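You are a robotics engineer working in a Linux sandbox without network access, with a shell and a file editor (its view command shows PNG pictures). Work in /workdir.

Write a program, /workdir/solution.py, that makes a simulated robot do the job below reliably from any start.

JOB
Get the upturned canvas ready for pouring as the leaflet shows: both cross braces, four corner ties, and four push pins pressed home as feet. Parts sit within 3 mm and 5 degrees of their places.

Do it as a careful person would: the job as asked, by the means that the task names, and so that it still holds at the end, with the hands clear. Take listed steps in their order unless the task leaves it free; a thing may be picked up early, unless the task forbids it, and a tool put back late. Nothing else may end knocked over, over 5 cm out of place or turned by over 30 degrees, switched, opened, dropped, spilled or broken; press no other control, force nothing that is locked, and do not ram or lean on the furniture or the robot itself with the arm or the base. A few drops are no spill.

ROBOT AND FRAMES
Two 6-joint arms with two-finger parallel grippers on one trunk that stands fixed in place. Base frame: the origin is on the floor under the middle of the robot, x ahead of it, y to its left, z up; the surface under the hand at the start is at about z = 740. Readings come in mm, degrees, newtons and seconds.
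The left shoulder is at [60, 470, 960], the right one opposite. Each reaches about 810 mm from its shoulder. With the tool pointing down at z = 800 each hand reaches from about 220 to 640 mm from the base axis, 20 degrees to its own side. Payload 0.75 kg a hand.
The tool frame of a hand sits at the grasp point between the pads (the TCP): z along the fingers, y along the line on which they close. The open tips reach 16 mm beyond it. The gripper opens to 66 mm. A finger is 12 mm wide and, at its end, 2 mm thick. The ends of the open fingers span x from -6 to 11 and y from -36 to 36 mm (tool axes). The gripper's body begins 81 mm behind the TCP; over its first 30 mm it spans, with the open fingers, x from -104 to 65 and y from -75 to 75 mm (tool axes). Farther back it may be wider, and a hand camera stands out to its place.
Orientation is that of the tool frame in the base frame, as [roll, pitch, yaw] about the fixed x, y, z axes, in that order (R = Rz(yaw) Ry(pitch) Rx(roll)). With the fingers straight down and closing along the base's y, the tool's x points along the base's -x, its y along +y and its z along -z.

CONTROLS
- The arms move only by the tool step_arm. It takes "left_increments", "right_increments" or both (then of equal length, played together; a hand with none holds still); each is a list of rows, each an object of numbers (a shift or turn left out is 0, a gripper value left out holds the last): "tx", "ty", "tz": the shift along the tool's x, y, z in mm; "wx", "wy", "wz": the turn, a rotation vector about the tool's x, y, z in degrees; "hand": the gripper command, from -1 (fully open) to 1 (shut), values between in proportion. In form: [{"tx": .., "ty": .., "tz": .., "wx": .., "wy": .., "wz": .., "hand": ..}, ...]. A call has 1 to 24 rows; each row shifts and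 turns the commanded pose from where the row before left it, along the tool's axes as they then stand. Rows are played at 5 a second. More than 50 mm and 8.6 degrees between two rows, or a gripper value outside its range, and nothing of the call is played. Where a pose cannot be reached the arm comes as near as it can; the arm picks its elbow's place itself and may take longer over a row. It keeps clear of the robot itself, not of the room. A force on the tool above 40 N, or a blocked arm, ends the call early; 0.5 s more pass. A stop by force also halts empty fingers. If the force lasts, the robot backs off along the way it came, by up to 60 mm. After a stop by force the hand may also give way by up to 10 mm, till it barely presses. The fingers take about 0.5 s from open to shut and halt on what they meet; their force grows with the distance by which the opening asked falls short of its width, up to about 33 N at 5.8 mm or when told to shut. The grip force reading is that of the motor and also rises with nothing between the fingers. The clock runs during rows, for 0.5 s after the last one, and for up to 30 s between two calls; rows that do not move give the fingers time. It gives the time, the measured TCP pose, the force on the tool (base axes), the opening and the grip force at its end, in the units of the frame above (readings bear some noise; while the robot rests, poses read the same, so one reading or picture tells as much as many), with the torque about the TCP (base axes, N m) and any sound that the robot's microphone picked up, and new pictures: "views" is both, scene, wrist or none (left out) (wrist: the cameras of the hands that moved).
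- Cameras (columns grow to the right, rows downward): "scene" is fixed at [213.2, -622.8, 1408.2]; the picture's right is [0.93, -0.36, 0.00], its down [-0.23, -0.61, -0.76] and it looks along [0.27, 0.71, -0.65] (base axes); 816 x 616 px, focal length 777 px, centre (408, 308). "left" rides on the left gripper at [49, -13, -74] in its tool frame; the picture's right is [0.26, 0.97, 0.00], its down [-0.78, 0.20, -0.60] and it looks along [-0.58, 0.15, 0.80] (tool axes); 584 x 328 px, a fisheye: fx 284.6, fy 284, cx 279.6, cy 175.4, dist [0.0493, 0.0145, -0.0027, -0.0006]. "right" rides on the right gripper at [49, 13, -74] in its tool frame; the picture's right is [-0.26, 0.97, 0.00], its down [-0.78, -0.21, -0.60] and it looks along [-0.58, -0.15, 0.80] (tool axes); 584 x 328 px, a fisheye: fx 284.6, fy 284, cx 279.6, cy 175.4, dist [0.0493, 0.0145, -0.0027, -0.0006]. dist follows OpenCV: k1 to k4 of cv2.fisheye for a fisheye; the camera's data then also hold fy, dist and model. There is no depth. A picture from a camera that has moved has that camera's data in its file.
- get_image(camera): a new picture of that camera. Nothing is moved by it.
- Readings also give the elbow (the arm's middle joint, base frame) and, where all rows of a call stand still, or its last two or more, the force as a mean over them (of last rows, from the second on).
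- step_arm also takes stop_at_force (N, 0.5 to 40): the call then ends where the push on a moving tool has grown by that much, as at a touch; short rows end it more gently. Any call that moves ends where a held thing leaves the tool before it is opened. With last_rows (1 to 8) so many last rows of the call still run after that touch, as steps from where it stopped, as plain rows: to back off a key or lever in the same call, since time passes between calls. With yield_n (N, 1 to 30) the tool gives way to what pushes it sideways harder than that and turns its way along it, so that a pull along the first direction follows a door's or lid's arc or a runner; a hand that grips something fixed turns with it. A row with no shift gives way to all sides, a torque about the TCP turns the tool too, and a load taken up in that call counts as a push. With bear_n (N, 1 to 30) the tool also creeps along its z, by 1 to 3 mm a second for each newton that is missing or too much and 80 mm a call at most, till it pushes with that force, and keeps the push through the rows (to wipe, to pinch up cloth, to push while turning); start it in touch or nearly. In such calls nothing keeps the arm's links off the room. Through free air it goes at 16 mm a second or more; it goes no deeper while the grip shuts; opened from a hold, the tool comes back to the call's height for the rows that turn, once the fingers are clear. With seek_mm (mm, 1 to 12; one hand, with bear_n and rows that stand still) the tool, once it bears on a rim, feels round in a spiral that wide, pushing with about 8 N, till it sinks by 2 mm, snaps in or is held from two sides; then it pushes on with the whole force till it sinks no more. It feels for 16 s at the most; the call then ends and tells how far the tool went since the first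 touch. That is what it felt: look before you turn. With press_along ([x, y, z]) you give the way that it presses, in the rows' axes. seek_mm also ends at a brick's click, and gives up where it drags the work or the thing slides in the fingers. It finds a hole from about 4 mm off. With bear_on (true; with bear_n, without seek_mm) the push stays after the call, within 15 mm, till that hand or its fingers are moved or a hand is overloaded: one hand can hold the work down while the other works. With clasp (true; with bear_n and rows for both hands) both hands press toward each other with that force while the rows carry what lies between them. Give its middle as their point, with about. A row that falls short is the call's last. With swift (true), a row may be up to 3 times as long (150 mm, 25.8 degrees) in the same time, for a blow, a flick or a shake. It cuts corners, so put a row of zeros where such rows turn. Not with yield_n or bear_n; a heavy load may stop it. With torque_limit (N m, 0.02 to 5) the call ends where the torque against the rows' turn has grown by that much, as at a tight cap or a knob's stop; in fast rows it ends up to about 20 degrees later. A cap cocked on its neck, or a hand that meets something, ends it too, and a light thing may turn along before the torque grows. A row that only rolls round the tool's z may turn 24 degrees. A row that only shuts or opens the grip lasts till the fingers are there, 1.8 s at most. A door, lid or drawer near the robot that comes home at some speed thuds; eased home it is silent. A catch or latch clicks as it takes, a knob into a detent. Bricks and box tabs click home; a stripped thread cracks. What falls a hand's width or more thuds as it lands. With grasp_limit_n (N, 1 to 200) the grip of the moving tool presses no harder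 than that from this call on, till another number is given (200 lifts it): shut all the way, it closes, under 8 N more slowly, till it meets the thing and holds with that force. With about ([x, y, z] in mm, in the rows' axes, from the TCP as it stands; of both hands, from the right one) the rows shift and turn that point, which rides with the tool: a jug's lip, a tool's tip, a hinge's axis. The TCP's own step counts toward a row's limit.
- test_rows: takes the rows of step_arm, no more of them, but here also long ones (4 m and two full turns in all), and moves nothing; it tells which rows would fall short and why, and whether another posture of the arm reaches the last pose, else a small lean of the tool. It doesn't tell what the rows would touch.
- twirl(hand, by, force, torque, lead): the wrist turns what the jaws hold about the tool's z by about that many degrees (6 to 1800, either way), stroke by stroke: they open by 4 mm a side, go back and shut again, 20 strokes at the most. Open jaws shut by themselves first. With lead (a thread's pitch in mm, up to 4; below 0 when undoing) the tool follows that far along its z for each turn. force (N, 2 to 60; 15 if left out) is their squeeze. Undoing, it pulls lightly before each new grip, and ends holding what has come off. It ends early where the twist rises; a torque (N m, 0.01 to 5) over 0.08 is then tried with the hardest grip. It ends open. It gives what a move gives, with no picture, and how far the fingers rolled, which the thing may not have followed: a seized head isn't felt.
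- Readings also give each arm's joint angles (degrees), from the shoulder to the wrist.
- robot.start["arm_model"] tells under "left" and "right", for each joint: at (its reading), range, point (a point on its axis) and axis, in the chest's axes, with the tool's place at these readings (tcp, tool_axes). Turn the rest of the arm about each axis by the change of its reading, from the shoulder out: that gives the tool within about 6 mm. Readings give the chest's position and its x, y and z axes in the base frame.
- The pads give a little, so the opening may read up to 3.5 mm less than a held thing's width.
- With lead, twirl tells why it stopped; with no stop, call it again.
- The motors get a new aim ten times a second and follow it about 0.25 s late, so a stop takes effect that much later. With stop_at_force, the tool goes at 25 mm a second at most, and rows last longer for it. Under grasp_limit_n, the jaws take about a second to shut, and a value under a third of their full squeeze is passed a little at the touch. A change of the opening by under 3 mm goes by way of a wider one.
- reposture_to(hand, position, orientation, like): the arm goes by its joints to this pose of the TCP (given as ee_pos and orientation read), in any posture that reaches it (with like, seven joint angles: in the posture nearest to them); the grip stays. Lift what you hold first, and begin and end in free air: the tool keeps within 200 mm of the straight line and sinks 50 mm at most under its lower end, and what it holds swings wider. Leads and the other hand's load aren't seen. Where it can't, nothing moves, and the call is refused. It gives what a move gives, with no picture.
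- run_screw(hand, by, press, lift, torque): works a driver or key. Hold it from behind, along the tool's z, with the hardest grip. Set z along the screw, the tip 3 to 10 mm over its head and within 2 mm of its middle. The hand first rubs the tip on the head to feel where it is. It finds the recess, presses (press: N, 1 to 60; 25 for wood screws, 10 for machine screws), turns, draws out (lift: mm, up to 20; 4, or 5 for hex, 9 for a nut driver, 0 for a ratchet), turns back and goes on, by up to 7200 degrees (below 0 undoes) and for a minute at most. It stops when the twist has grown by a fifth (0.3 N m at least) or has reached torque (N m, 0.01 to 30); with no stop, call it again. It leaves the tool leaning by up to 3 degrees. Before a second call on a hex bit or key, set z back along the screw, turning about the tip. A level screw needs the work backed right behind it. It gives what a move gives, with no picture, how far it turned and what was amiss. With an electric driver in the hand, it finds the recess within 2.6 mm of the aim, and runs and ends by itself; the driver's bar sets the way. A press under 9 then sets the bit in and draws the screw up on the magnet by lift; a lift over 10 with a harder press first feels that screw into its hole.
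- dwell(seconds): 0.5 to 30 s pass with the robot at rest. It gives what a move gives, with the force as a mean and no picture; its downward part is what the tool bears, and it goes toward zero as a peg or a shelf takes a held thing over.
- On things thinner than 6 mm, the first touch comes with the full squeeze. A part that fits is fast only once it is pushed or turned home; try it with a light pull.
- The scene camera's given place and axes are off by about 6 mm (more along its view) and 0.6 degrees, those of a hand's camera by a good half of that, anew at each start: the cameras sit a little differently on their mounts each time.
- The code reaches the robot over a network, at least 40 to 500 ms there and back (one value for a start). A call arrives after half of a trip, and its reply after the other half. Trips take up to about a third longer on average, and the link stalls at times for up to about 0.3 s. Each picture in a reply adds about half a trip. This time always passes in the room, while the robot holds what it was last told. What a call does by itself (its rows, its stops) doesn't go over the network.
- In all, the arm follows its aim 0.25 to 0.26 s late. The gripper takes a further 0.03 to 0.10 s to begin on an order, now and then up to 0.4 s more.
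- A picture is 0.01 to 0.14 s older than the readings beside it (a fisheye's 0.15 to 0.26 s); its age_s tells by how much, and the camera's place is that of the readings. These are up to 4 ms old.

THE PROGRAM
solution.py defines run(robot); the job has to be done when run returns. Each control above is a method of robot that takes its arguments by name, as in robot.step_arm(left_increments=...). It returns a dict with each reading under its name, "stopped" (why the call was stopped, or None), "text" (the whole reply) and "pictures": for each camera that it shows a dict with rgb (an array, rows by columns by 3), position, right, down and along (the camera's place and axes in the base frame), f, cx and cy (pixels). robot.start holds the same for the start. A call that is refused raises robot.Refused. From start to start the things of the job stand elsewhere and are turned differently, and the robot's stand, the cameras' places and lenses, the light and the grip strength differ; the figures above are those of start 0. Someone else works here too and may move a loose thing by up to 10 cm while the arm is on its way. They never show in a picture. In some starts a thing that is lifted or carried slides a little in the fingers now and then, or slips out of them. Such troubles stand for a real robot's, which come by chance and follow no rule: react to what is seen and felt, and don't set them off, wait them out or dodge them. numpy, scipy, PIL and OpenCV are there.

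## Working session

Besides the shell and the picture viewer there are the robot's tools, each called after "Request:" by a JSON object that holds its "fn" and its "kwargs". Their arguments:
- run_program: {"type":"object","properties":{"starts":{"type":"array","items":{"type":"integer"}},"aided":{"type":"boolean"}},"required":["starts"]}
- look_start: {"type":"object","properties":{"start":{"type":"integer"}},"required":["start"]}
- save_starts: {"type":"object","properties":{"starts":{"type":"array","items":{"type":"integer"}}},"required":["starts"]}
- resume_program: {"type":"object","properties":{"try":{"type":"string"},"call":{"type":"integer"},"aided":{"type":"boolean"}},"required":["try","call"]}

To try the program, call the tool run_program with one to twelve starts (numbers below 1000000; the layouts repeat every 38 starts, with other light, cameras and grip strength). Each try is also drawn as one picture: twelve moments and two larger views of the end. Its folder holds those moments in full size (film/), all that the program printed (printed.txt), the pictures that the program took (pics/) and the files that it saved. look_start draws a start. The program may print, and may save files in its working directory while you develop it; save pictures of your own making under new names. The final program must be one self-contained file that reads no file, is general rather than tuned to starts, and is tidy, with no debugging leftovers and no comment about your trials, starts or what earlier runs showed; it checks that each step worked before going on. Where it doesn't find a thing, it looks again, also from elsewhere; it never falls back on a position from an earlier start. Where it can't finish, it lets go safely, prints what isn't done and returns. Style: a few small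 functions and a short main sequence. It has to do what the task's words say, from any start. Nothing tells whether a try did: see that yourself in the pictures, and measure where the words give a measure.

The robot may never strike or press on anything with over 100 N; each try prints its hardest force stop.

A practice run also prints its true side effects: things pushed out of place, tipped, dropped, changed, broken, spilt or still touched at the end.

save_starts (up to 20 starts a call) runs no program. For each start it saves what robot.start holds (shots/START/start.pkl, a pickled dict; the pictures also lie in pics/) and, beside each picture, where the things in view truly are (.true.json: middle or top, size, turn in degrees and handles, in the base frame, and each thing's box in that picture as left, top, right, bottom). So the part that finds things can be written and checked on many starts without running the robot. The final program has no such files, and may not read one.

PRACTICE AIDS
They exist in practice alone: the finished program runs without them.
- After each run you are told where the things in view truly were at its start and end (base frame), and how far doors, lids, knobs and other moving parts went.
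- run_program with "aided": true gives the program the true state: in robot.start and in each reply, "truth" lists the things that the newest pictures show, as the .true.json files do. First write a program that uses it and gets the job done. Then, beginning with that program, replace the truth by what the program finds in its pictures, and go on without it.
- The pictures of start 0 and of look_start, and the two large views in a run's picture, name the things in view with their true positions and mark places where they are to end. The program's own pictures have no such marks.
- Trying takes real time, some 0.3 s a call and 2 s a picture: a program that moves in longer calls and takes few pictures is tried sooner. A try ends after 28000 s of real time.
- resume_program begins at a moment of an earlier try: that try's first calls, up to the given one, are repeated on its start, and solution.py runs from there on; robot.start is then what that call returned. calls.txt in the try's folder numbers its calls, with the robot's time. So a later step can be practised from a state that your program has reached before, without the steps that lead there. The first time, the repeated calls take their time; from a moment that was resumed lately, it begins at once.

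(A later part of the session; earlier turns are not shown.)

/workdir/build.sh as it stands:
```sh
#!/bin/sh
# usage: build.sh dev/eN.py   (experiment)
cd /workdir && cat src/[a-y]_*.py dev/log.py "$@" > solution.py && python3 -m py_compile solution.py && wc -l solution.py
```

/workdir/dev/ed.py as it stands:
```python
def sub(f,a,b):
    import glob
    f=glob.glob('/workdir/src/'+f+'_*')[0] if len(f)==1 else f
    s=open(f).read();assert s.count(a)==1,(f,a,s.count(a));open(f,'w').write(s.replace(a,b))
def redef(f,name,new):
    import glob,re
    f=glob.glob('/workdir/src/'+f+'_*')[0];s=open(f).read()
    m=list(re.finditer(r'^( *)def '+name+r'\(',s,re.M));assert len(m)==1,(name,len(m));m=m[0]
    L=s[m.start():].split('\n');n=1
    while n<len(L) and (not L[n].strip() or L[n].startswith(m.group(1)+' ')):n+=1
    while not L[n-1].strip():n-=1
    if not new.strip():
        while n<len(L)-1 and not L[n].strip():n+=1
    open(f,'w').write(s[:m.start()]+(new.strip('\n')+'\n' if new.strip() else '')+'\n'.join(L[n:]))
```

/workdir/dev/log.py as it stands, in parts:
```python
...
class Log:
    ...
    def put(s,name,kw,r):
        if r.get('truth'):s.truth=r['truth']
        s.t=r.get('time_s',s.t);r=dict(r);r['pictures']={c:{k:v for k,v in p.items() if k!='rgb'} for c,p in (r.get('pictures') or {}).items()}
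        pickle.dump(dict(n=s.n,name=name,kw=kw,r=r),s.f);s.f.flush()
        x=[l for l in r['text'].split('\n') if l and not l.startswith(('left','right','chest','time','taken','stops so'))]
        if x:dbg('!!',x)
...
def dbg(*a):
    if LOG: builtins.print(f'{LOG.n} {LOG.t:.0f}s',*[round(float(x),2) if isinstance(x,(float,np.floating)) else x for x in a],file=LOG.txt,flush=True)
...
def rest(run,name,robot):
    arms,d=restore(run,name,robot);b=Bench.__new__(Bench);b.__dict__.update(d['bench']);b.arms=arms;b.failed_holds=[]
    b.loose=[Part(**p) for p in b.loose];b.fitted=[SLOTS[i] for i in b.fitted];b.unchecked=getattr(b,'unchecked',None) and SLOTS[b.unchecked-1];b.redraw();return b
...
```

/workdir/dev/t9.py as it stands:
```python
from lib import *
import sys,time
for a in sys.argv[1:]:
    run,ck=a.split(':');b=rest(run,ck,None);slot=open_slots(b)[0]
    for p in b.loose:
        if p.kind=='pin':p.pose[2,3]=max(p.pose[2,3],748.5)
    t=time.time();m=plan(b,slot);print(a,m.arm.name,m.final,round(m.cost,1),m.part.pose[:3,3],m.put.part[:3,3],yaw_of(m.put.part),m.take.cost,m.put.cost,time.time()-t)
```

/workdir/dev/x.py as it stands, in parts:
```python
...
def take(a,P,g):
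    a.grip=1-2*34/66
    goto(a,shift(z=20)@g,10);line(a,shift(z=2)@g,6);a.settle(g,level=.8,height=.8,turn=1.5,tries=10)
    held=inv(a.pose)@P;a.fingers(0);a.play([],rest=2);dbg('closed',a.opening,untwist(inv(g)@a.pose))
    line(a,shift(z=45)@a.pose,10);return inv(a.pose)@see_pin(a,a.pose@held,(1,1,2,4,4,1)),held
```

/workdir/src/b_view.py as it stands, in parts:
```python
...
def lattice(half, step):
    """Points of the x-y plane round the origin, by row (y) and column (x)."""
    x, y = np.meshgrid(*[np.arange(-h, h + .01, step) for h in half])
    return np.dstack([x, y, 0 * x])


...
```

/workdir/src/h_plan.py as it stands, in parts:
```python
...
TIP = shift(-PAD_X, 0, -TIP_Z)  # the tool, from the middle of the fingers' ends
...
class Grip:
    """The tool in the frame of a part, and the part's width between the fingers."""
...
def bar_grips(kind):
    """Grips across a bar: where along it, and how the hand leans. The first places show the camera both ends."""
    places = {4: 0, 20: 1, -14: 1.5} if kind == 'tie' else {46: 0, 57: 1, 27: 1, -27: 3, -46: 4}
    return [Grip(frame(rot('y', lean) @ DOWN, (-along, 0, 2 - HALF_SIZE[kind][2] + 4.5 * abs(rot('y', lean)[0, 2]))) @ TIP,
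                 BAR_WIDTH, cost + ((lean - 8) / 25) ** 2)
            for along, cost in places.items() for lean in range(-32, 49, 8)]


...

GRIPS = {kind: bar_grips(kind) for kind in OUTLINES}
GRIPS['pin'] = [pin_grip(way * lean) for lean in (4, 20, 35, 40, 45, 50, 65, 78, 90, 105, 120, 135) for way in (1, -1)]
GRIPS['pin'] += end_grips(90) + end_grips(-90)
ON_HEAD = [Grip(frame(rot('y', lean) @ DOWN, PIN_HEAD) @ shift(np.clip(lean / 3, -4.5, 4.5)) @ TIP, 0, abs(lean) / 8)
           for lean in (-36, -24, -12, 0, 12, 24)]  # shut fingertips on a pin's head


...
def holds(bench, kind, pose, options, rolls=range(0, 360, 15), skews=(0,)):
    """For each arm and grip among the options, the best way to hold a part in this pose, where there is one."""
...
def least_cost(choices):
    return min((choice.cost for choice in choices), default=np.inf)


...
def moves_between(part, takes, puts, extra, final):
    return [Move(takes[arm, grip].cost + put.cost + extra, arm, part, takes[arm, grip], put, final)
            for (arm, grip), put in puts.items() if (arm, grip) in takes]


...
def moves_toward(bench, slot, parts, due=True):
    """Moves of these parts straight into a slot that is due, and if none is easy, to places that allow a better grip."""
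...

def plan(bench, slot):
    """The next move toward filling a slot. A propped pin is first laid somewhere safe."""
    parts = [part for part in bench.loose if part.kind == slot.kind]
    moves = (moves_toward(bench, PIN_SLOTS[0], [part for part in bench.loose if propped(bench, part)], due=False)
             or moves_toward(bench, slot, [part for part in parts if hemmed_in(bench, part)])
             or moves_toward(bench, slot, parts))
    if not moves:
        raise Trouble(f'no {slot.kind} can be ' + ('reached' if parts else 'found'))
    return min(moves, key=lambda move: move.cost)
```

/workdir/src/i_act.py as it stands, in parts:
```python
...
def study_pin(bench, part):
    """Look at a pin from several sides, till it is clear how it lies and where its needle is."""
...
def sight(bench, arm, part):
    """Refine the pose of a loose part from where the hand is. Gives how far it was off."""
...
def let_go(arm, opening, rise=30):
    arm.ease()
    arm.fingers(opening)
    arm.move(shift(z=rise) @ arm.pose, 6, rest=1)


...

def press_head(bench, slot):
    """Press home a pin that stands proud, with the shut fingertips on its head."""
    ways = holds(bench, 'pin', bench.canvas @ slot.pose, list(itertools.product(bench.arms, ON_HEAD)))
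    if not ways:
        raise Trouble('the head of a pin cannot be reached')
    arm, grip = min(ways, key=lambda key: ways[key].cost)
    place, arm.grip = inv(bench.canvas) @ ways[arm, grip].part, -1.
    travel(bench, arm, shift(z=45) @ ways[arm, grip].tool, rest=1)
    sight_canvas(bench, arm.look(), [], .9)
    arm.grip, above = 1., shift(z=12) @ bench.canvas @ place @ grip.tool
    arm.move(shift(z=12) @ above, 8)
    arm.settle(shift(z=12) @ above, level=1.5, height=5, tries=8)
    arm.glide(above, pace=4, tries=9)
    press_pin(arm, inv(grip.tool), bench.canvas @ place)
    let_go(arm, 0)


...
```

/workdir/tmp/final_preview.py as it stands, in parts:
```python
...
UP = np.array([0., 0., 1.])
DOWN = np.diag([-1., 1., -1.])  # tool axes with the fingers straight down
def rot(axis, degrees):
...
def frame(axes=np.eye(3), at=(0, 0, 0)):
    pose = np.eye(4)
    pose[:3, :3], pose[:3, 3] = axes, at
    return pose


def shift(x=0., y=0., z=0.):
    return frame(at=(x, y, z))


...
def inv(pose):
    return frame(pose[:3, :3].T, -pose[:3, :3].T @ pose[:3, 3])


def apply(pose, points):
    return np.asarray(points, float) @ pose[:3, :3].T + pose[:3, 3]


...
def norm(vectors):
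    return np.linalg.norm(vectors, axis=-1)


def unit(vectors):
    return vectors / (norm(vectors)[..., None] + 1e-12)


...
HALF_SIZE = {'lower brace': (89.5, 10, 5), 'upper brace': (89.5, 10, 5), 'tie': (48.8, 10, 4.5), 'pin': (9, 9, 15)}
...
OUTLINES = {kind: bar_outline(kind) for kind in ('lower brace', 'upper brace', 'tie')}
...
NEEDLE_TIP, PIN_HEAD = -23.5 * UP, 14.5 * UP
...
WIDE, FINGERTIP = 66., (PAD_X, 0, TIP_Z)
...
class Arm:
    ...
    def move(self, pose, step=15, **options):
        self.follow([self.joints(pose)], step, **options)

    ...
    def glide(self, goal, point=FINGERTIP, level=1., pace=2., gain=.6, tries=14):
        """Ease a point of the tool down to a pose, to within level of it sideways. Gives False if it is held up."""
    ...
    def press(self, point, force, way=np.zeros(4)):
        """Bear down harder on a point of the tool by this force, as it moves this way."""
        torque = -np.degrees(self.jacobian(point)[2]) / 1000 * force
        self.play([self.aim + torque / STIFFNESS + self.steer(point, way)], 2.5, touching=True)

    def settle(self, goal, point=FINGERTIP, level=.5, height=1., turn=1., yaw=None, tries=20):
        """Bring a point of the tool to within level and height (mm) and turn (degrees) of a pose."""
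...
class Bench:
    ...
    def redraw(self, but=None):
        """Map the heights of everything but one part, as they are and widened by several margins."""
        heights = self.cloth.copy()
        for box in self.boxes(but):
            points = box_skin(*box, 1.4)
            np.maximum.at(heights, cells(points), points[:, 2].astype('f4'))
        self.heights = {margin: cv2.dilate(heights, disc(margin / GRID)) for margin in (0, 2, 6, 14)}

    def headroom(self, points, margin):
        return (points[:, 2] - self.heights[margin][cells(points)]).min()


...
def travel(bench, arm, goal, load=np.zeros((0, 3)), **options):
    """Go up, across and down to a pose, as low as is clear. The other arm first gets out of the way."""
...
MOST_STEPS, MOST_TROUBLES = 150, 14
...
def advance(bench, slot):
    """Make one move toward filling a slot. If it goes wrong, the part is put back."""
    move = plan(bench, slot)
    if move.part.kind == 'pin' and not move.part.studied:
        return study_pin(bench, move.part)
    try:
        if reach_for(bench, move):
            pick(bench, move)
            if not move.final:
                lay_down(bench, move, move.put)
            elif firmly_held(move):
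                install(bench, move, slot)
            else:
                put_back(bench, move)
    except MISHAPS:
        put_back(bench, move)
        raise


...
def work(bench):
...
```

View /workdir/tmp/a.jpg

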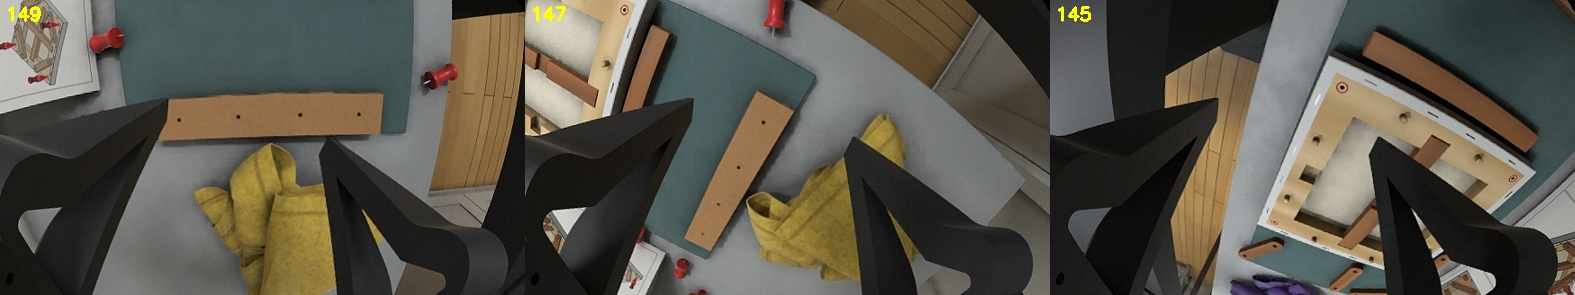

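```bash
cd /workdir/dev; python3 - <<'P'
from ed import *
sub('h','''GRIPS = {kind: bar_grips(kind) for kind in OUTLINES}
''','''def touches(top):
    """The shut fingertips on a point on top of a part."""
    return [Grip(frame(rot('y', lean) @ DOWN, top) @ shift(np.clip(lean / 3, -4.5, 4.5)) @ TIP, 0, abs(lean) / 8)
            for lean in (-36, -24, -12, 0, 12, 24)]


GRIPS = {kind: bar_grips(kind) for kind in OUTLINES}
''')
sub('h','''ON_HEAD = [Grip(frame(rot('y', lean) @ DOWN, PIN_HEAD) @ shift(np.clip(lean / 3, -4.5, 4.5)) @ TIP, 0, abs(lean) / 8)
           for lean in (-36, -24, -12, 0, 12, 24)]  # shut fingertips on a pin's head
''','')
sub('h','''def plan(bench, slot):''','''def drags(bench, bar):
    """Moves that slide a bar to where the fingers would get round it."""
    bench.redraw(but=bar)
    tips = list(itertools.product(bench.arms, touches(HALF_SIZE[bar.kind][2] * UP)))
    takes, middle, moves = holds(bench, bar.kind, bar.pose, tips), lattice(np.subtract(HALF_SIZE[bar.kind][:2], 4), 4), []
    for way in lattice((40, 20), 20).reshape(-1, 3):
        if bench.headroom(apply(bar.pose, np.linspace(middle, middle + way, 8).reshape(-1, 3)), 0) > 0:
            pose = bar.pose @ shift(*way)
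            onward = holds(bench, bar.kind, pose, list(itertools.product(bench.arms, GRIPS[bar.kind])))
            puts = holds(bench, bar.kind, pose, tips) if onward else {}
            moves += moves_between(bar, takes, puts, least_cost(onward.values()) + norm(way) / 8, False)
    bench.redraw()
    return moves


def plan(bench, slot):''')
sub('h','''             or moves_toward(bench, slot, parts))
''','''             or moves_toward(bench, slot, parts)
             or [move for part in parts if part.kind != 'pin' for move in drags(bench, part)])
''')
sub('i','''def press_head(bench, slot):''','''def lower_tips(arm, touch):
    """Shut the fingers and bring their tips down to just above a pose."""
    arm.grip = 1.
    arm.move(shift(z=24) @ touch, 8)
    arm.settle(shift(z=24) @ touch, level=1.5, height=5, tries=8)
    arm.glide(shift(z=12) @ touch, pace=4, tries=9)


def drag(bench, move):
    """Slide a bar along the ground, with the shut fingertips on its top."""
    arm, bar = move.arm, move.part
    bar.pose, arm.grip, bench.surveyed = move.take.part, -1., False
    travel(bench, arm, shift(z=45) @ move.take.tool, rest=1)
    sight(bench, arm, bar)
    lower_tips(arm, bar.pose @ move.take.grip.tool)
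    arm.glide(bar.pose @ move.take.grip.tool, pace=4, tries=9)
    goal = move.put.part @ inv(move.take.part) @ arm.pose
    for _ in range(25):
        miss = arm.miss(goal, FINGERTIP)[:2]
        dbg('drag', arm.miss(goal, FINGERTIP), arm.force)
        if norm(miss) < 2.5:
            break
        arm.press(FINGERTIP, np.clip(6 - arm.force[2], -2, 2), [*4 * unit(miss) * (arm.force[2] > 4), 0, 0])
    let_go(arm, 0)


def press_head(bench, slot):''')
sub('i',"itertools.product(bench.arms, ON_HEAD)","itertools.product(bench.arms, touches(PIN_HEAD))")
sub('i','''    arm.grip, above = 1., shift(z=12) @ bench.canvas @ place @ grip.tool
    arm.move(shift(z=12) @ above, 8)
    arm.settle(shift(z=12) @ above, level=1.5, height=5, tries=8)
    arm.glide(above, pace=4, tries=9)
''','''    lower_tips(arm, bench.canvas @ place @ grip.tool)
''')
sub('i',"goal = move.put.part @ inv(move.take.part) @ arm.pose","goal = shift(*(move.put.part - move.take.part)[:3, 3]) @ arm.pose")
sub('j','''        return study_pin(bench, move.part)
''','''        return study_pin(bench, move.part)
    if move.take.grip.width == 0:
        return drag(bench, move)
''')
P
python3 t9.py 047_start114:1_131; cd ..; cat > dev/e37.py <<'P'
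def run(robot):
    global MOST_STEPS
    robot=Log(robot)
    bench=rest('047_start114','1_131',robot);MOST_STEPS=6
    work(bench)
P
./build.sh dev/e37.py
```

```text
047_start114:1_131 left False 5.4 [413.34 129.98 749.02] [413.55 149.98 748.99] 179.4073962466023 1.0000290142056074 2.9014205607379792e-05 2.791353225708008
1845 solution.py
```

Request:
{"fn": "resume_program", "kwargs": {"try": "047_start114", "call": 131, "aided": true}}

```text
start 114: the program ran to its end; ended at 560 s after 171 calls; force stops 0; side effects: none; picture: runs/048_start114/film.png
truly, at the start (base frame, mm): upturned canvas middle [412.0, -4.0, 759.0], turned -1.0 degrees; cross brace middle [435.0, 148.0, 751.0], turned -180.0 degrees; cross brace middle [435.0, 196.0, 751.0], turned -180.0 degrees; corner tie middle [317.0, -197.0, 750.0], turned -119.0 degrees; corner tie middle [534.0, -215.0, 750.0], turned -145.0 degrees; corner tie middle [461.0, -196.0, 750.0], turned -89.0 degrees; corner tie middle [551.0, -103.0, 750.0], turned 94.0 degrees; red push pin middle [659.0, 285.0, 749.0], turned -118.0 degrees; red push pin middle [574.0, 168.0, 753.0], turned -57.0 degrees; red push pin middle [272.0, 210.0, 749.0], turned 110.0 degrees; red push pin middle [605.0, 241.0, 749.0], turned 88.0 degrees; prep board middle [435.0, 2.0, 748.0], turned -90.0 degrees; yellow t-shirt middle [412.0, 380.0, 763.0], its own corners (two of the hem, then the upper outer ends) [[321.0, 389.0, 742.0], [370.0, 311.0, 755.0], [437.0, 279.0, 751.0], [410.0, 487.0, 741.0]], the middle of its top edge [503.0, 316.0, 754.0], 24% lying open; purple t-shirt middle [399.0, -397.0, 761.0], its own corners (two of the hem, then the upper outer ends) [[356.0, -405.0, 745.0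], [342.0, -378.0, 742.0], [385.0, -442.0, 741.0], [342.0, -324.0, 741.0]], the middle of its top edge [438.0, -408.0, 746.0], 27% lying open; leaflet middle [693.0, 2.0, 873.0], turned -90.0 degrees
truly, at the end (base frame, mm): upturned canvas middle [412.0, -4.0, 759.0], turned -1.0 degrees; cross brace middle [412.0, -4.0, 760.0], turned 89.0 degrees; cross brace middle [414.0, 126.0, 751.0], turned 179.0 degrees; corner tie middle [317.0, -197.0, 750.0], turned -119.0 degrees; corner tie middle [461.0, -196.0, 750.0], turned -89.0 degrees; corner tie middle [551.0, -103.0, 750.0], turned 94.0 degrees; red push pin middle [659.0, 285.0, 749.0], turned -118.0 degrees; red push pin middle [574.0, 167.0, 753.0], turned -61.0 degrees; red push pin middle [272.0, 210.0, 749.0], turned 110.0 degrees; red push pin middle [605.0, 241.0, 749.0], turned 88.0 degrees; prep board middle [435.0, 2.0, 748.0], turned -90.0 degrees; teal paint jar middle [350.0, -600.0, 772.0], turned -100.0 degrees; yellow t-shirt middle [412.0, 380.0, 763.0], its own corners (two of the hem, then the upper outer ends) [[321.0, 389.0, 742.0], [370.0, 311.0, 755.0], [437.0, 279.0, 751.0], [410.0, 487.0, 741.0]], the middle of its top edge [503.0, 316.0, 754.0], 24% lying open; purple t-shirt middle [399.0, -397.0, 761.0], its own corners (two of the hem, then the upper outer ends) [[356.0, -405.0, 745.0], [342.0, -378.0, 742.0], [385.0, -442.0, 741.0], [342.0, -324.0, 741.0]], the middle of its top edge [438.0, -408.0, 746.0], 27% lying open; gold paint jar middle [335.0, -685.0, 772.0], turned -83.0 degrees; pink paint jar middle [425.0, -665.0, 772.0], turned -87.0 degrees
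```

```bash
cd /workdir; grep "PLAN\|drag\|bar upper\|TROUBLE\|CHECK\|board" runs/048_start114/dbg.txt | cut -c1-150
```

```text
155 318s board 0.62 [434.  10.] 0.5
155 318s bar upper brace 0.96 0.75 [414.02 130.3  750.04] [-0.01  0.  ] 0
155 318s PLAN upper brace left False 3.5 [414.02 130.3  750.04] [414.31 150.29 750.09] 0.76 0.76
172 350s drag [ 0.29 20.    0.05  0.  ] [-2.5  1.6  1.6]
173 351s drag [-0.63 20.95  0.72  0.02] [-0.3  1.3  0.9]
174 352s drag [ 0.57 19.89  3.68 -0.07] [-0.7  0.8  1.1]
175 353s drag [ 0.57 20.09  3.89 -0.07] [-1.3 -0.8  0.8]
176 354s drag [ 1.61 19.06  5.59 -0.05] [-0.8  1.9  4.4]
177 355s drag [ 1.75 18.84  5.58 -0.03] [ 2.2 -3.4  6.3]
178 356s drag [ 3.19 14.    5.38  0.28] [-1.2  0.4  3.9]
179 357s drag [ 3.15 13.81  5.44  0.29] [ 0.  -1.1  8.8]
180 358s drag [ 3.16 13.73  5.41  0.21] [ 1.1 -3.7  7.1]
181 359s drag [3.07 5.83 5.55 0.36] [-1.   0.4  2.6]
182 360s drag [2.7  2.54 7.63 0.19] [0.4 1.  3.4]
183 361s drag [ 5.55 -0.7  13.59  0.15] [-2.9  2.4  1.6]
184 362s drag [ 4.4   0.23 13.96  0.15] [ 0.2 -0.7  1.7]
185 363s drag [ 4.84  0.11 15.09  0.16] [0.9 0.6 3.8]
186 364s drag [ 4.74  0.11 15.19  0.16] [0.6 0.2 6.1]
187 365s drag [ 4.47  0.31 15.17 -0.02] [-1.8  0.6  6. ]
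188 366s drag [ 3.46  0.51 15.31  0.28] [-5.2  0.9 10.5]
189 367s drag [-0.27  1.01 15.25  0.49] [-3.9  0.2  8.3]
219 421s board 0.61 [434.  10.] 0.5
219 421s bar upper brace 0.97 0.72 [414.4  129.86 750.26] [-0.01 -0.  ] 0
219 421s PLAN upper brace left False 3.5 [414.4  129.86 750.26] [414.55 149.86 750.2 ] 0.73 0.73
234 450s drag [ 0.15 20.   -0.06  0.  ] [0.2 0.6 0.2]
235 451s drag [-0.24 20.57  0.04  0.  ] [-0.5  0.6  0.7]
236 453s drag [ 0.4  20.55  0.37  0.1 ] [-1.4  0.6  0.9]
237 454s drag [ 0.91 19.51  1.38  0.2 ] [-0.9  1.6  1.3]
238 455s drag [ 1.34 19.12  2.98  0.22] [0.2 0.2 3.1]
239 456s drag [ 1.65 18.88  3.09  0.22] [0.9 0.4 5.2]
240 457s drag [ 1.62 18.8   3.1   0.24] [-0.3 -1.5  7.1]
241 458s drag [ 2.25 16.28  3.14  0.46] [-0.2 -1.5  6.9]
242 459s drag [ 3.11 11.71  3.08  0.98] [-2.4  0.4  4.8]
243 460s drag [ 2.81 10.34  2.84  0.9 ] [-1.1 -1.3  8.9]
244 461s drag [-0.51  2.85  3.65  0.63] [ 0.5 -0.4  2.1]
245 462s drag [0.53 0.78 5.57 0.55] [-0.3 -0.4  0.7]
275 516s board 0.62 [434.  10.] 0.5
275 516s bar upper brace 0.98 0.69 [414.16 131.79 750.55] [-0.02  0.01] 0
275 516s PLAN upper brace left False 3.5 [414.16 131.79 750.55] [414.41 151.79 750.67] 1.14 1.14
285 541s drag [ 0.25 20.    0.12  0.  ] [ 0.  -0.3  0.4]
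286 542s drag [ 0.49 20.2   0.15 -0.11] [ 0.4 -0.5  0.7]
287 543s drag [ 1.42 19.31  0.77 -0.11] [-1.4 -0.1  0.9]
288 544s drag [ 1.86 18.97  2.89 -0.09] [-0.5  0.3  1.4]
289 546s drag [ 1.98 18.67  3.58 -0.08] [ 1.1 -1.2  4.1]
290 547s drag [ 2.64 16.35  4.    0.34] [ 0.7 -0.8  5.6]
291 548s drag [ 2.83 15.01  3.49 -0.01] [ 0.5 -2.1  8.3]
292 549s drag [3.31 8.71 3.73 0.52] [-1.6  1.   5.4]
293 550s drag [1.28 3.67 5.52 0.07] [ 1.1 -0.3  0.9]
294 551s drag [2.94 2.05 8.22 0.02] [ 0.4 -0.9  1.1]
295 552s drag [ 5.36 -0.99 11.38  0.06] [-1.2  1.3  1.9]
296 553s drag [ 4.63  0.07 11.76 -0.04] [ 0.8 -1.2  1.1]
297 554s drag [ 6.32 -1.87 13.81 -0.02] [-1.6  1.6  4.8]
298 555s drag [ 5.57 -1.49 13.61 -0.21] [-4.5  1.5  8.1]
299 556s drag [ 2.25 -0.37 13.84  0.19] [-4.2  2.2  9.8]
```

```bash
cd /workdir && ls && ls src old dev && diff -r src old/src_047 | head -150; wc -l src/*
```

```text
__pycache__
build.sh
c.sh
d.sh
dev
final.sh
old
pics
runs
s.sh
shots
solution.py
src
start0
tmp
dev:
bars.py
c1.py
c2.py
cal.pkl
e1.py
e10.py
e11.py
e12.py
e13.py
e2.py
e3.py
e30.py
e31.py
e32.py
e33.py
e34.py
e35.py
e36.py
e37.py
e4.py
e5.py
e6.py
e7.py
e8.py
e9.py
ed.py
hb.py
hb2.py
hold.py
i1.py
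jq.py
kin.py
lay.py
ld.py
lib.py
log.py
mont.py
ov.py
p1.py
pins.py
pins2.py
pins3.py
pins4.py
pins5.py
pins6.py
plot.py
sh.py
show2.py
st.py
sv.py
t1.py
t10.py
t11.py
t12.py
t13.py
t14.py
t15.py
t16.py
t17.py
t18.py
t2.py
t3.py
t4.py
t5.py
t6.py
t7.py
t7b.py
t8.py
t9.py
tbl.py
tilt.py
tq.py
tq2.py
unused.py
v0.py
w2.py
why.py
x.py

old:
e_cal.py
src_022
src_024
src_025
src_031
src_0340
src_035
src_038
src_041
src_042
src_047

src:
a_geo.py
b_view.py
c_parts.py
d_arm.py
e_bench.py
f_cal.py
g_survey.py
h_plan.py
i_act.py
j_main.py
diff -r src/h_plan.py old/src_047/h_plan.py
64,69d63
< def touches(top):
<     """The shut fingertips on a point on top of a part."""
<     return [Grip(frame(rot('y', lean) @ DOWN, top) @ shift(np.clip(lean / 3, -4.5, 4.5)) @ TIP, 0, abs(lean) / 8)
<             for lean in (-36, -24, -12, 0, 12, 24)]
< 
< 
72a67,68
> ON_HEAD = [Grip(frame(rot('y', lean) @ DOWN, PIN_HEAD) @ shift(np.clip(lean / 3, -4.5, 4.5)) @ TIP, 0, abs(lean) / 8)
>            for lean in (-36, -24, -12, 0, 12, 24)]  # shut fingertips on a pin's head
208,222d203
< def drags(bench, bar):
<     """Moves that slide a bar to where the fingers would get round it."""
<     bench.redraw(but=bar)
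<     tips = list(itertools.product(bench.arms, touches(HALF_SIZE[bar.kind][2] * UP)))
<     takes, middle, moves = holds(bench, bar.kind, bar.pose, tips), lattice(np.subtract(HALF_SIZE[bar.kind][:2], 4), 4), []
<     for way in lattice((40, 20), 20).reshape(-1, 3):
<         if bench.headroom(apply(bar.pose, np.linspace(middle, middle + way, 8).reshape(-1, 3)), 0) > 0:
<             pose = bar.pose @ shift(*way)
<             onward = holds(bench, bar.kind, pose, list(itertools.product(bench.arms, GRIPS[bar.kind])))
<             puts = holds(bench, bar.kind, pose, tips) if onward else {}
<             moves += moves_between(bar, takes, puts, least_cost(onward.values()) + norm(way) / 8, False)
<     bench.redraw()
<     return moves
< 
< 
228,229c209
<              or moves_toward(bench, slot, parts)
<              or [move for part in parts if part.kind != 'pin' for move in drags(bench, part)])
---
>              or moves_toward(bench, slot, parts))
diff -r src/i_act.py old/src_047/i_act.py
355,380d354
< def lower_tips(arm, touch):
<     """Shut the fingers and bring their tips down to just above a pose."""
<     arm.grip = 1.
<     arm.move(shift(z=24) @ touch, 8)
<     arm.settle(shift(z=24) @ touch, level=1.5, height=5, tries=8)
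<     arm.glide(shift(z=12) @ touch, pace=4, tries=9)
< 
< 
< def drag(bench, move):
<     """Slide a bar along the ground, with the shut fingertips on its top."""
<     arm, bar = move.arm, move.part
<     bar.pose, arm.grip, bench.surveyed = move.take.part, -1., False
<     travel(bench, arm, shift(z=45) @ move.take.tool, rest=1)
<     sight(bench, arm, bar)
<     lower_tips(arm, bar.pose @ move.take.grip.tool)
<     arm.glide(bar.pose @ move.take.grip.tool, pace=4, tries=9)
<     goal = shift(*(move.put.part - move.take.part)[:3, 3]) @ arm.pose
<     for _ in range(25):
<         miss = arm.miss(goal, FINGERTIP)[:2]
<         dbg('drag', arm.miss(goal, FINGERTIP), arm.force)
<         if norm(miss) < 2.5:
<             break
<         arm.press(FINGERTIP, np.clip(6 - arm.force[2], -2, 2), [*4 * unit(miss) * (arm.force[2] > 4), 0, 0])
<     let_go(arm, 0)
< 
< 
383c357
<     ways = holds(bench, 'pin', bench.canvas @ slot.pose, list(itertools.product(bench.arms, touches(PIN_HEAD))))
---
>     ways = holds(bench, 'pin', bench.canvas @ slot.pose, list(itertools.product(bench.arms, ON_HEAD)))
390c364,367
<     lower_tips(arm, bench.canvas @ place @ grip.tool)
---
>     arm.grip, above = 1., shift(z=12) @ bench.canvas @ place @ grip.tool
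>     arm.move(shift(z=12) @ above, 8)
>     arm.settle(shift(z=12) @ above, level=1.5, height=5, tries=8)
>     arm.glide(above, pace=4, tries=9)
diff -r src/j_main.py old/src_047/j_main.py
18,19d17
<     if move.take.grip.width == 0:
<         return drag(bench, move)
  107 src/a_geo.py
  217 src/b_view.py
   93 src/c_parts.py
  189 src/d_arm.py
  143 src/e_bench.py
   70 src/f_cal.py
  200 src/g_survey.py
  234 src/h_plan.py
  425 src/i_act.py
  109 src/j_main.py
 1787 total
```

```bash
cd /workdir && cat old/src_047/h_plan.py
```

```text
# ---------------------------------------------------------------- choosing arm and grip

TIP = shift(-PAD_X, 0, -TIP_Z)  # the tool, from the middle of the fingers' ends


@dataclass(eq=False)
class Grip:
    """The tool in the frame of a part, and the part's width between the fingers."""
    tool: np.ndarray
    width: float
    cost: float = 0.
    can_fit: bool = True
    gentle: bool = False


@dataclass
class Hold:
    """The tool and the part, as a grip puts them at some place, and how far the fingers may open there."""
    cost: float
    grip: Grip
    tool: np.ndarray
    part: np.ndarray
    opening: float


@dataclass
class Move:
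    cost: float
    arm: Arm
    part: Part
    take: Hold
    put: Hold
    final: bool
    held: np.ndarray = None  # the part's pose in the tool
    view: View = None  # the last picture of it


def bar_grips(kind):
    """Grips across a bar: where along it, and how the hand leans. The first places show the camera both ends."""
    places = {4: 0, 20: 1, -14: 1.5} if kind == 'tie' else {46: 0, 57: 1, 27: 1, -27: 3, -46: 4}
    return [Grip(frame(rot('y', lean) @ DOWN, (-along, 0, 2 - HALF_SIZE[kind][2] + 4.5 * abs(rot('y', lean)[0, 2]))) @ TIP,
                 BAR_WIDTH, cost + ((lean - 8) / 25) ** 2)
            for along, cost in places.items() for lean in range(-32, 49, 8)]


def pin_grip(lean):
    """A grip with the hand leaning from the pin's axis by this much; above 0 the camera is on the head's side.

    Up to 40 degrees the pads lie on both flanges. Beyond that they lie in the waist, which bears a push better.
    """
    size = abs(lean)
    past_axis = min(size / 9, 6.3 - 4.5 * abs(rot('y', lean)[0, 0]))
    along = np.interp(size, (0, 40, 45, 50, 90, 130, 140), (-12, -10.8, -7.2, -6.4, 0, 6.5, 9))
    cost = np.interp(size, (0, 35, 40, 45, 50, 65, 90, 105, 140), (1, 2.5, 3.5, 2.5, 0, 1.5, 0, .5, 3)) + 4 * (-55 < lean < 0)
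    return Grip(frame(rot('y', lean) @ DOWN, (-np.sign(lean) * past_axis, 0, along)) @ TIP, 18, cost, size < 55)


def end_grips(turn):
    """Grips on a pin's ends, round its needle or just short of it. A hard squeeze there would shoot it away."""
    return [Grip(frame(rot('y', 90) @ rot('z', turn), at) @ TIP, width, cost, can_fit=False, gentle=True)
            for at, width, cost in (((0, 0, -3), 36, 8), ((-2, 0, 0), PIN_LENGTH, 12))]


GRIPS = {kind: bar_grips(kind) for kind in OUTLINES}
GRIPS['pin'] = [pin_grip(way * lean) for lean in (4, 20, 35, 40, 45, 50, 65, 78, 90, 105, 120, 135) for way in (1, -1)]
GRIPS['pin'] += end_grips(90) + end_grips(-90)
ON_HEAD = [Grip(frame(rot('y', lean) @ DOWN, PIN_HEAD) @ shift(np.clip(lean / 3, -4.5, 4.5)) @ TIP, 0, abs(lean) / 8)
           for lean in (-36, -24, -12, 0, 12, 24)]  # shut fingertips on a pin's head


def crowding(bench, tool, width):
    """What the things round a pose cost, how far the hand must stay above it, and how far it may open."""
    choices = []
    for slack, cost in ((15, 0), (8, 1), (4, 3)):
        opening = width + slack
        hand = hand_points(opening)
        fingers, body = apply(tool, hand[hand[:, 2] > -30]), apply(tool, hand[hand[:, 2] <= -30])
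        lift = max(0, 1.3 - bench.headroom(fingers, 0), 3 - bench.headroom(body, 2))
        tight = [bench.headroom(fingers, 2) / 3, bench.headroom(fingers, 6) / 3, bench.headroom(body, 6) / 8 - 1,
                 bench.headroom(body, 14) / 12 - 1]
        cost += lift * 1.5 - np.clip(tight, -1, 0) @ [4, 1, 3, 1]
        choices.append((cost if lift < 5 else np.inf, lift, opening))
        if cost < 1:
            break
    return min(choices)


def holds(bench, kind, pose, options, rolls=range(0, 360, 15), skews=(0,)):
    """For each arm and grip among the options, the best way to hold a part in this pose, where there is one."""
    best = {}
    for skew, roll, (arm, grip) in itertools.product(skews, rolls if kind == 'pin' else (0, 180), options):
        turned, limit = pose @ frame(rot('z', roll)), best[arm, grip].cost if (arm, grip) in best else np.inf
        tool = frame(rot('z', skew) @ turned[:3, :3], turned[:3, 3]) @ grip.tool
        if tool[2, 2] > -.55 or abs(tool[2, 1]) > .55:
            continue
        cost = strain(arm, tool, grip.width + 15) + grip.cost / 2 + 12 * tool[2, 1] ** 2 + abs(skew) / 4
        cost += sum(5 * np.exp(-(norm(untwist(inv(tool) @ failed.tool)) / 18) ** 2) + .7 * (failed.grip is grip)
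                    for failed in bench.failed_holds)
        if cost < limit:
            extra, lift, opening = crowding(bench, tool, grip.width + abs(skew) // 4)
            if cost + extra < limit:
                best[arm, grip] = Hold(cost + extra, grip, shift(z=lift) @ tool, turned, opening)
    return best


def ways_to_take(bench, part, options):
    """The holds on a loose part. An awkward pin may be taken askew, as it turns when the fingers shut."""
    if part.kind != 'pin':
        return holds(bench, part.kind, part.pose, options)
    all_skews = (0, -8, 8, -14, 14, -20, 20, -26, 26, -32, 32)
    for good_enough, step, skews in ((7, 15, (0,)), (19, 10, (0, -14, 14)), (0, 3, all_skews)):
        ways = holds(bench, 'pin', unrolled(part.pose), options, range(0, 360, step), skews)
        if least_cost(ways.values()) < good_enough:
            break
    return ways


def hemmed_in(bench, part):
    """Whether a part lies so close behind the canvas that fitted pins would be in the way to it."""
    x, y, _ = apply(inv(bench.canvas), part.pose[:3, 3])
    return 0 < x < CANVAS_HALF + 90 and abs(y) < CANVAS_HALF + 70


def propped(bench, part):
    """Whether a pin leans on the near side of the canvas, where a nudge would send it rolling off the table."""
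    x, y, _ = apply(inv(bench.canvas), part.pose[:3, 3])
    return part.kind == 'pin' and abs(part.pose[2, 2]) > .4 and -27 < x + CANVAS_HALF < 0 and abs(y) < CANVAS_HALF + 10


def least_cost(choices):
    return min((choice.cost for choice in choices), default=np.inf)


def fenced(bench, pose):
    """Whether something would stop a pin in this pose from rolling to the table's edge."""
    track = pose[:3, 3] - np.outer(np.arange(0, 200, GRID), pose[:3, 1] * np.sign(pose[0, 1]))
    return bench.headroom(track, 0) < 3


def resting_places(bench, kind):
    """Free places where a part may be laid down for another grip, each with a cost: on the canvas, board or table."""
    spots = [(0, spot) for spot in lattice((105, 245), 35).reshape(-1, 3) + BOARD_HALF[2] * UP
             if abs(apply(inv(bench.canvas) @ bench.board, spot)[:2]).max() > CANVAS_HALF]
    if kind == 'pin':
        if len(bench.fitted) >= 6:
            yield from ((1, bench.canvas @ pin_pose((-86, 0, PIN_RADIUS), azimuth, 90)) for azimuth in range(150, 211, 10))
        spots += [(3, np.array([x, y, -BOARD_HALF[2]])) for x in (120, 150) for y in (300, 335, 370)]
        places = [(cost, pin_pose(apply(bench.board, spot + PIN_RADIUS * UP), azimuth, 90))
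                  for cost, spot in spots for azimuth in range(90, 271, 20)]
        places = [(cost - 1.5 * fenced(bench, pose), pose) for cost, pose in places]
    else:
        half = HALF_SIZE[kind][2]
        if kind == 'tie':
            yield from ((8, bench.canvas @ flat(0, 0, half, yaw)) for yaw in (-55, -45, -35, 35, 45, 55))
        places = [(cost, bench.board @ flat(*spot + half * UP, yaw)) for cost, spot in spots for yaw in range(0, 180, 20)]
        places += [(cost, bench.board @ flat(-BOARD_HALF[0] - gap, y, half - BOARD_HALF[2], 90))
                   for cost, gap in ((2, 27), (5, 33)) for y in range(-150, 151, 25)]
    for cost, pose in places:
        under = cells(box_skin(pose, np.add(HALF_SIZE[kind], 5), 8))
        ground = pose[2, 3] - min(HALF_SIZE[kind])
        if bench.heights[0][under].min() > ground - 2 and bench.heights[6][under].max() < ground + 2:
            yield cost + (bench.heights[14][under].max() > ground + 2), pose


def moves_between(part, takes, puts, extra, final):
    return [Move(takes[arm, grip].cost + put.cost + extra, arm, part, takes[arm, grip], put, final)
            for (arm, grip), put in puts.items() if (arm, grip) in takes]


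def cheapest(options, count):
    return [key for arm in {arm for arm, _ in options}
            for key in sorted((key for key in options if key[0] is arm), key=lambda key: options[key].cost)[:count]]


def detours(bench, kind, takes, fits, breadth):
    """Moves to places from where a part can be fitted, by so many of the best grips."""
    bench.redraw()
    useful, moves = {key for ways in takes.values() for key in cheapest(ways, breadth)}, []
    for cost, pose in resting_places(bench, kind):
        onward = holds(bench, kind, pose, cheapest(fits, breadth), (0, 180))
        if onward:
            cost += 6 + min(hold.cost + fits[key].cost for key, hold in onward.items())
            puts = holds(bench, kind, pose, useful, (-20, 0, 20, 160, 180, 200))
            moves += [move for part in takes for move in moves_between(part, takes[part], puts, cost, False)]
    return moves


def moves_toward(bench, slot, parts, due=True):
    """Moves of these parts straight into a slot that is due, and if none is easy, to places that allow a better grip."""
    takes, moves, options = {}, [], list(itertools.product(bench.arms, GRIPS[slot.kind]))
    for part in parts:
        bench.redraw(but=part)
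        takes[part] = ways_to_take(bench, part, options)
        fits = holds(bench, slot.kind, bench.canvas @ slot.pose, [(arm, grip) for arm, grip in options if grip.can_fit])
        if due:
            moves += moves_between(part, takes[part], fits, 0, True)
    for breadth, good_enough in ((8, 7), (40, 18)):
        if any(takes.values()) and least_cost(moves) > good_enough:
            moves += detours(bench, slot.kind, takes, fits, breadth)
    bench.redraw()
    return moves


def plan(bench, slot):
    """The next move toward filling a slot. A propped pin is first laid somewhere safe."""
    parts = [part for part in bench.loose if part.kind == slot.kind]
    moves = (moves_toward(bench, PIN_SLOTS[0], [part for part in bench.loose if propped(bench, part)], due=False)
             or moves_toward(bench, slot, [part for part in parts if hemmed_in(bench, part)])
             or moves_toward(bench, slot, parts))
    if not moves:
        raise Trouble(f'no {slot.kind} can be ' + ('reached' if parts else 'found'))
    return min(moves, key=lambda move: move.cost)
```

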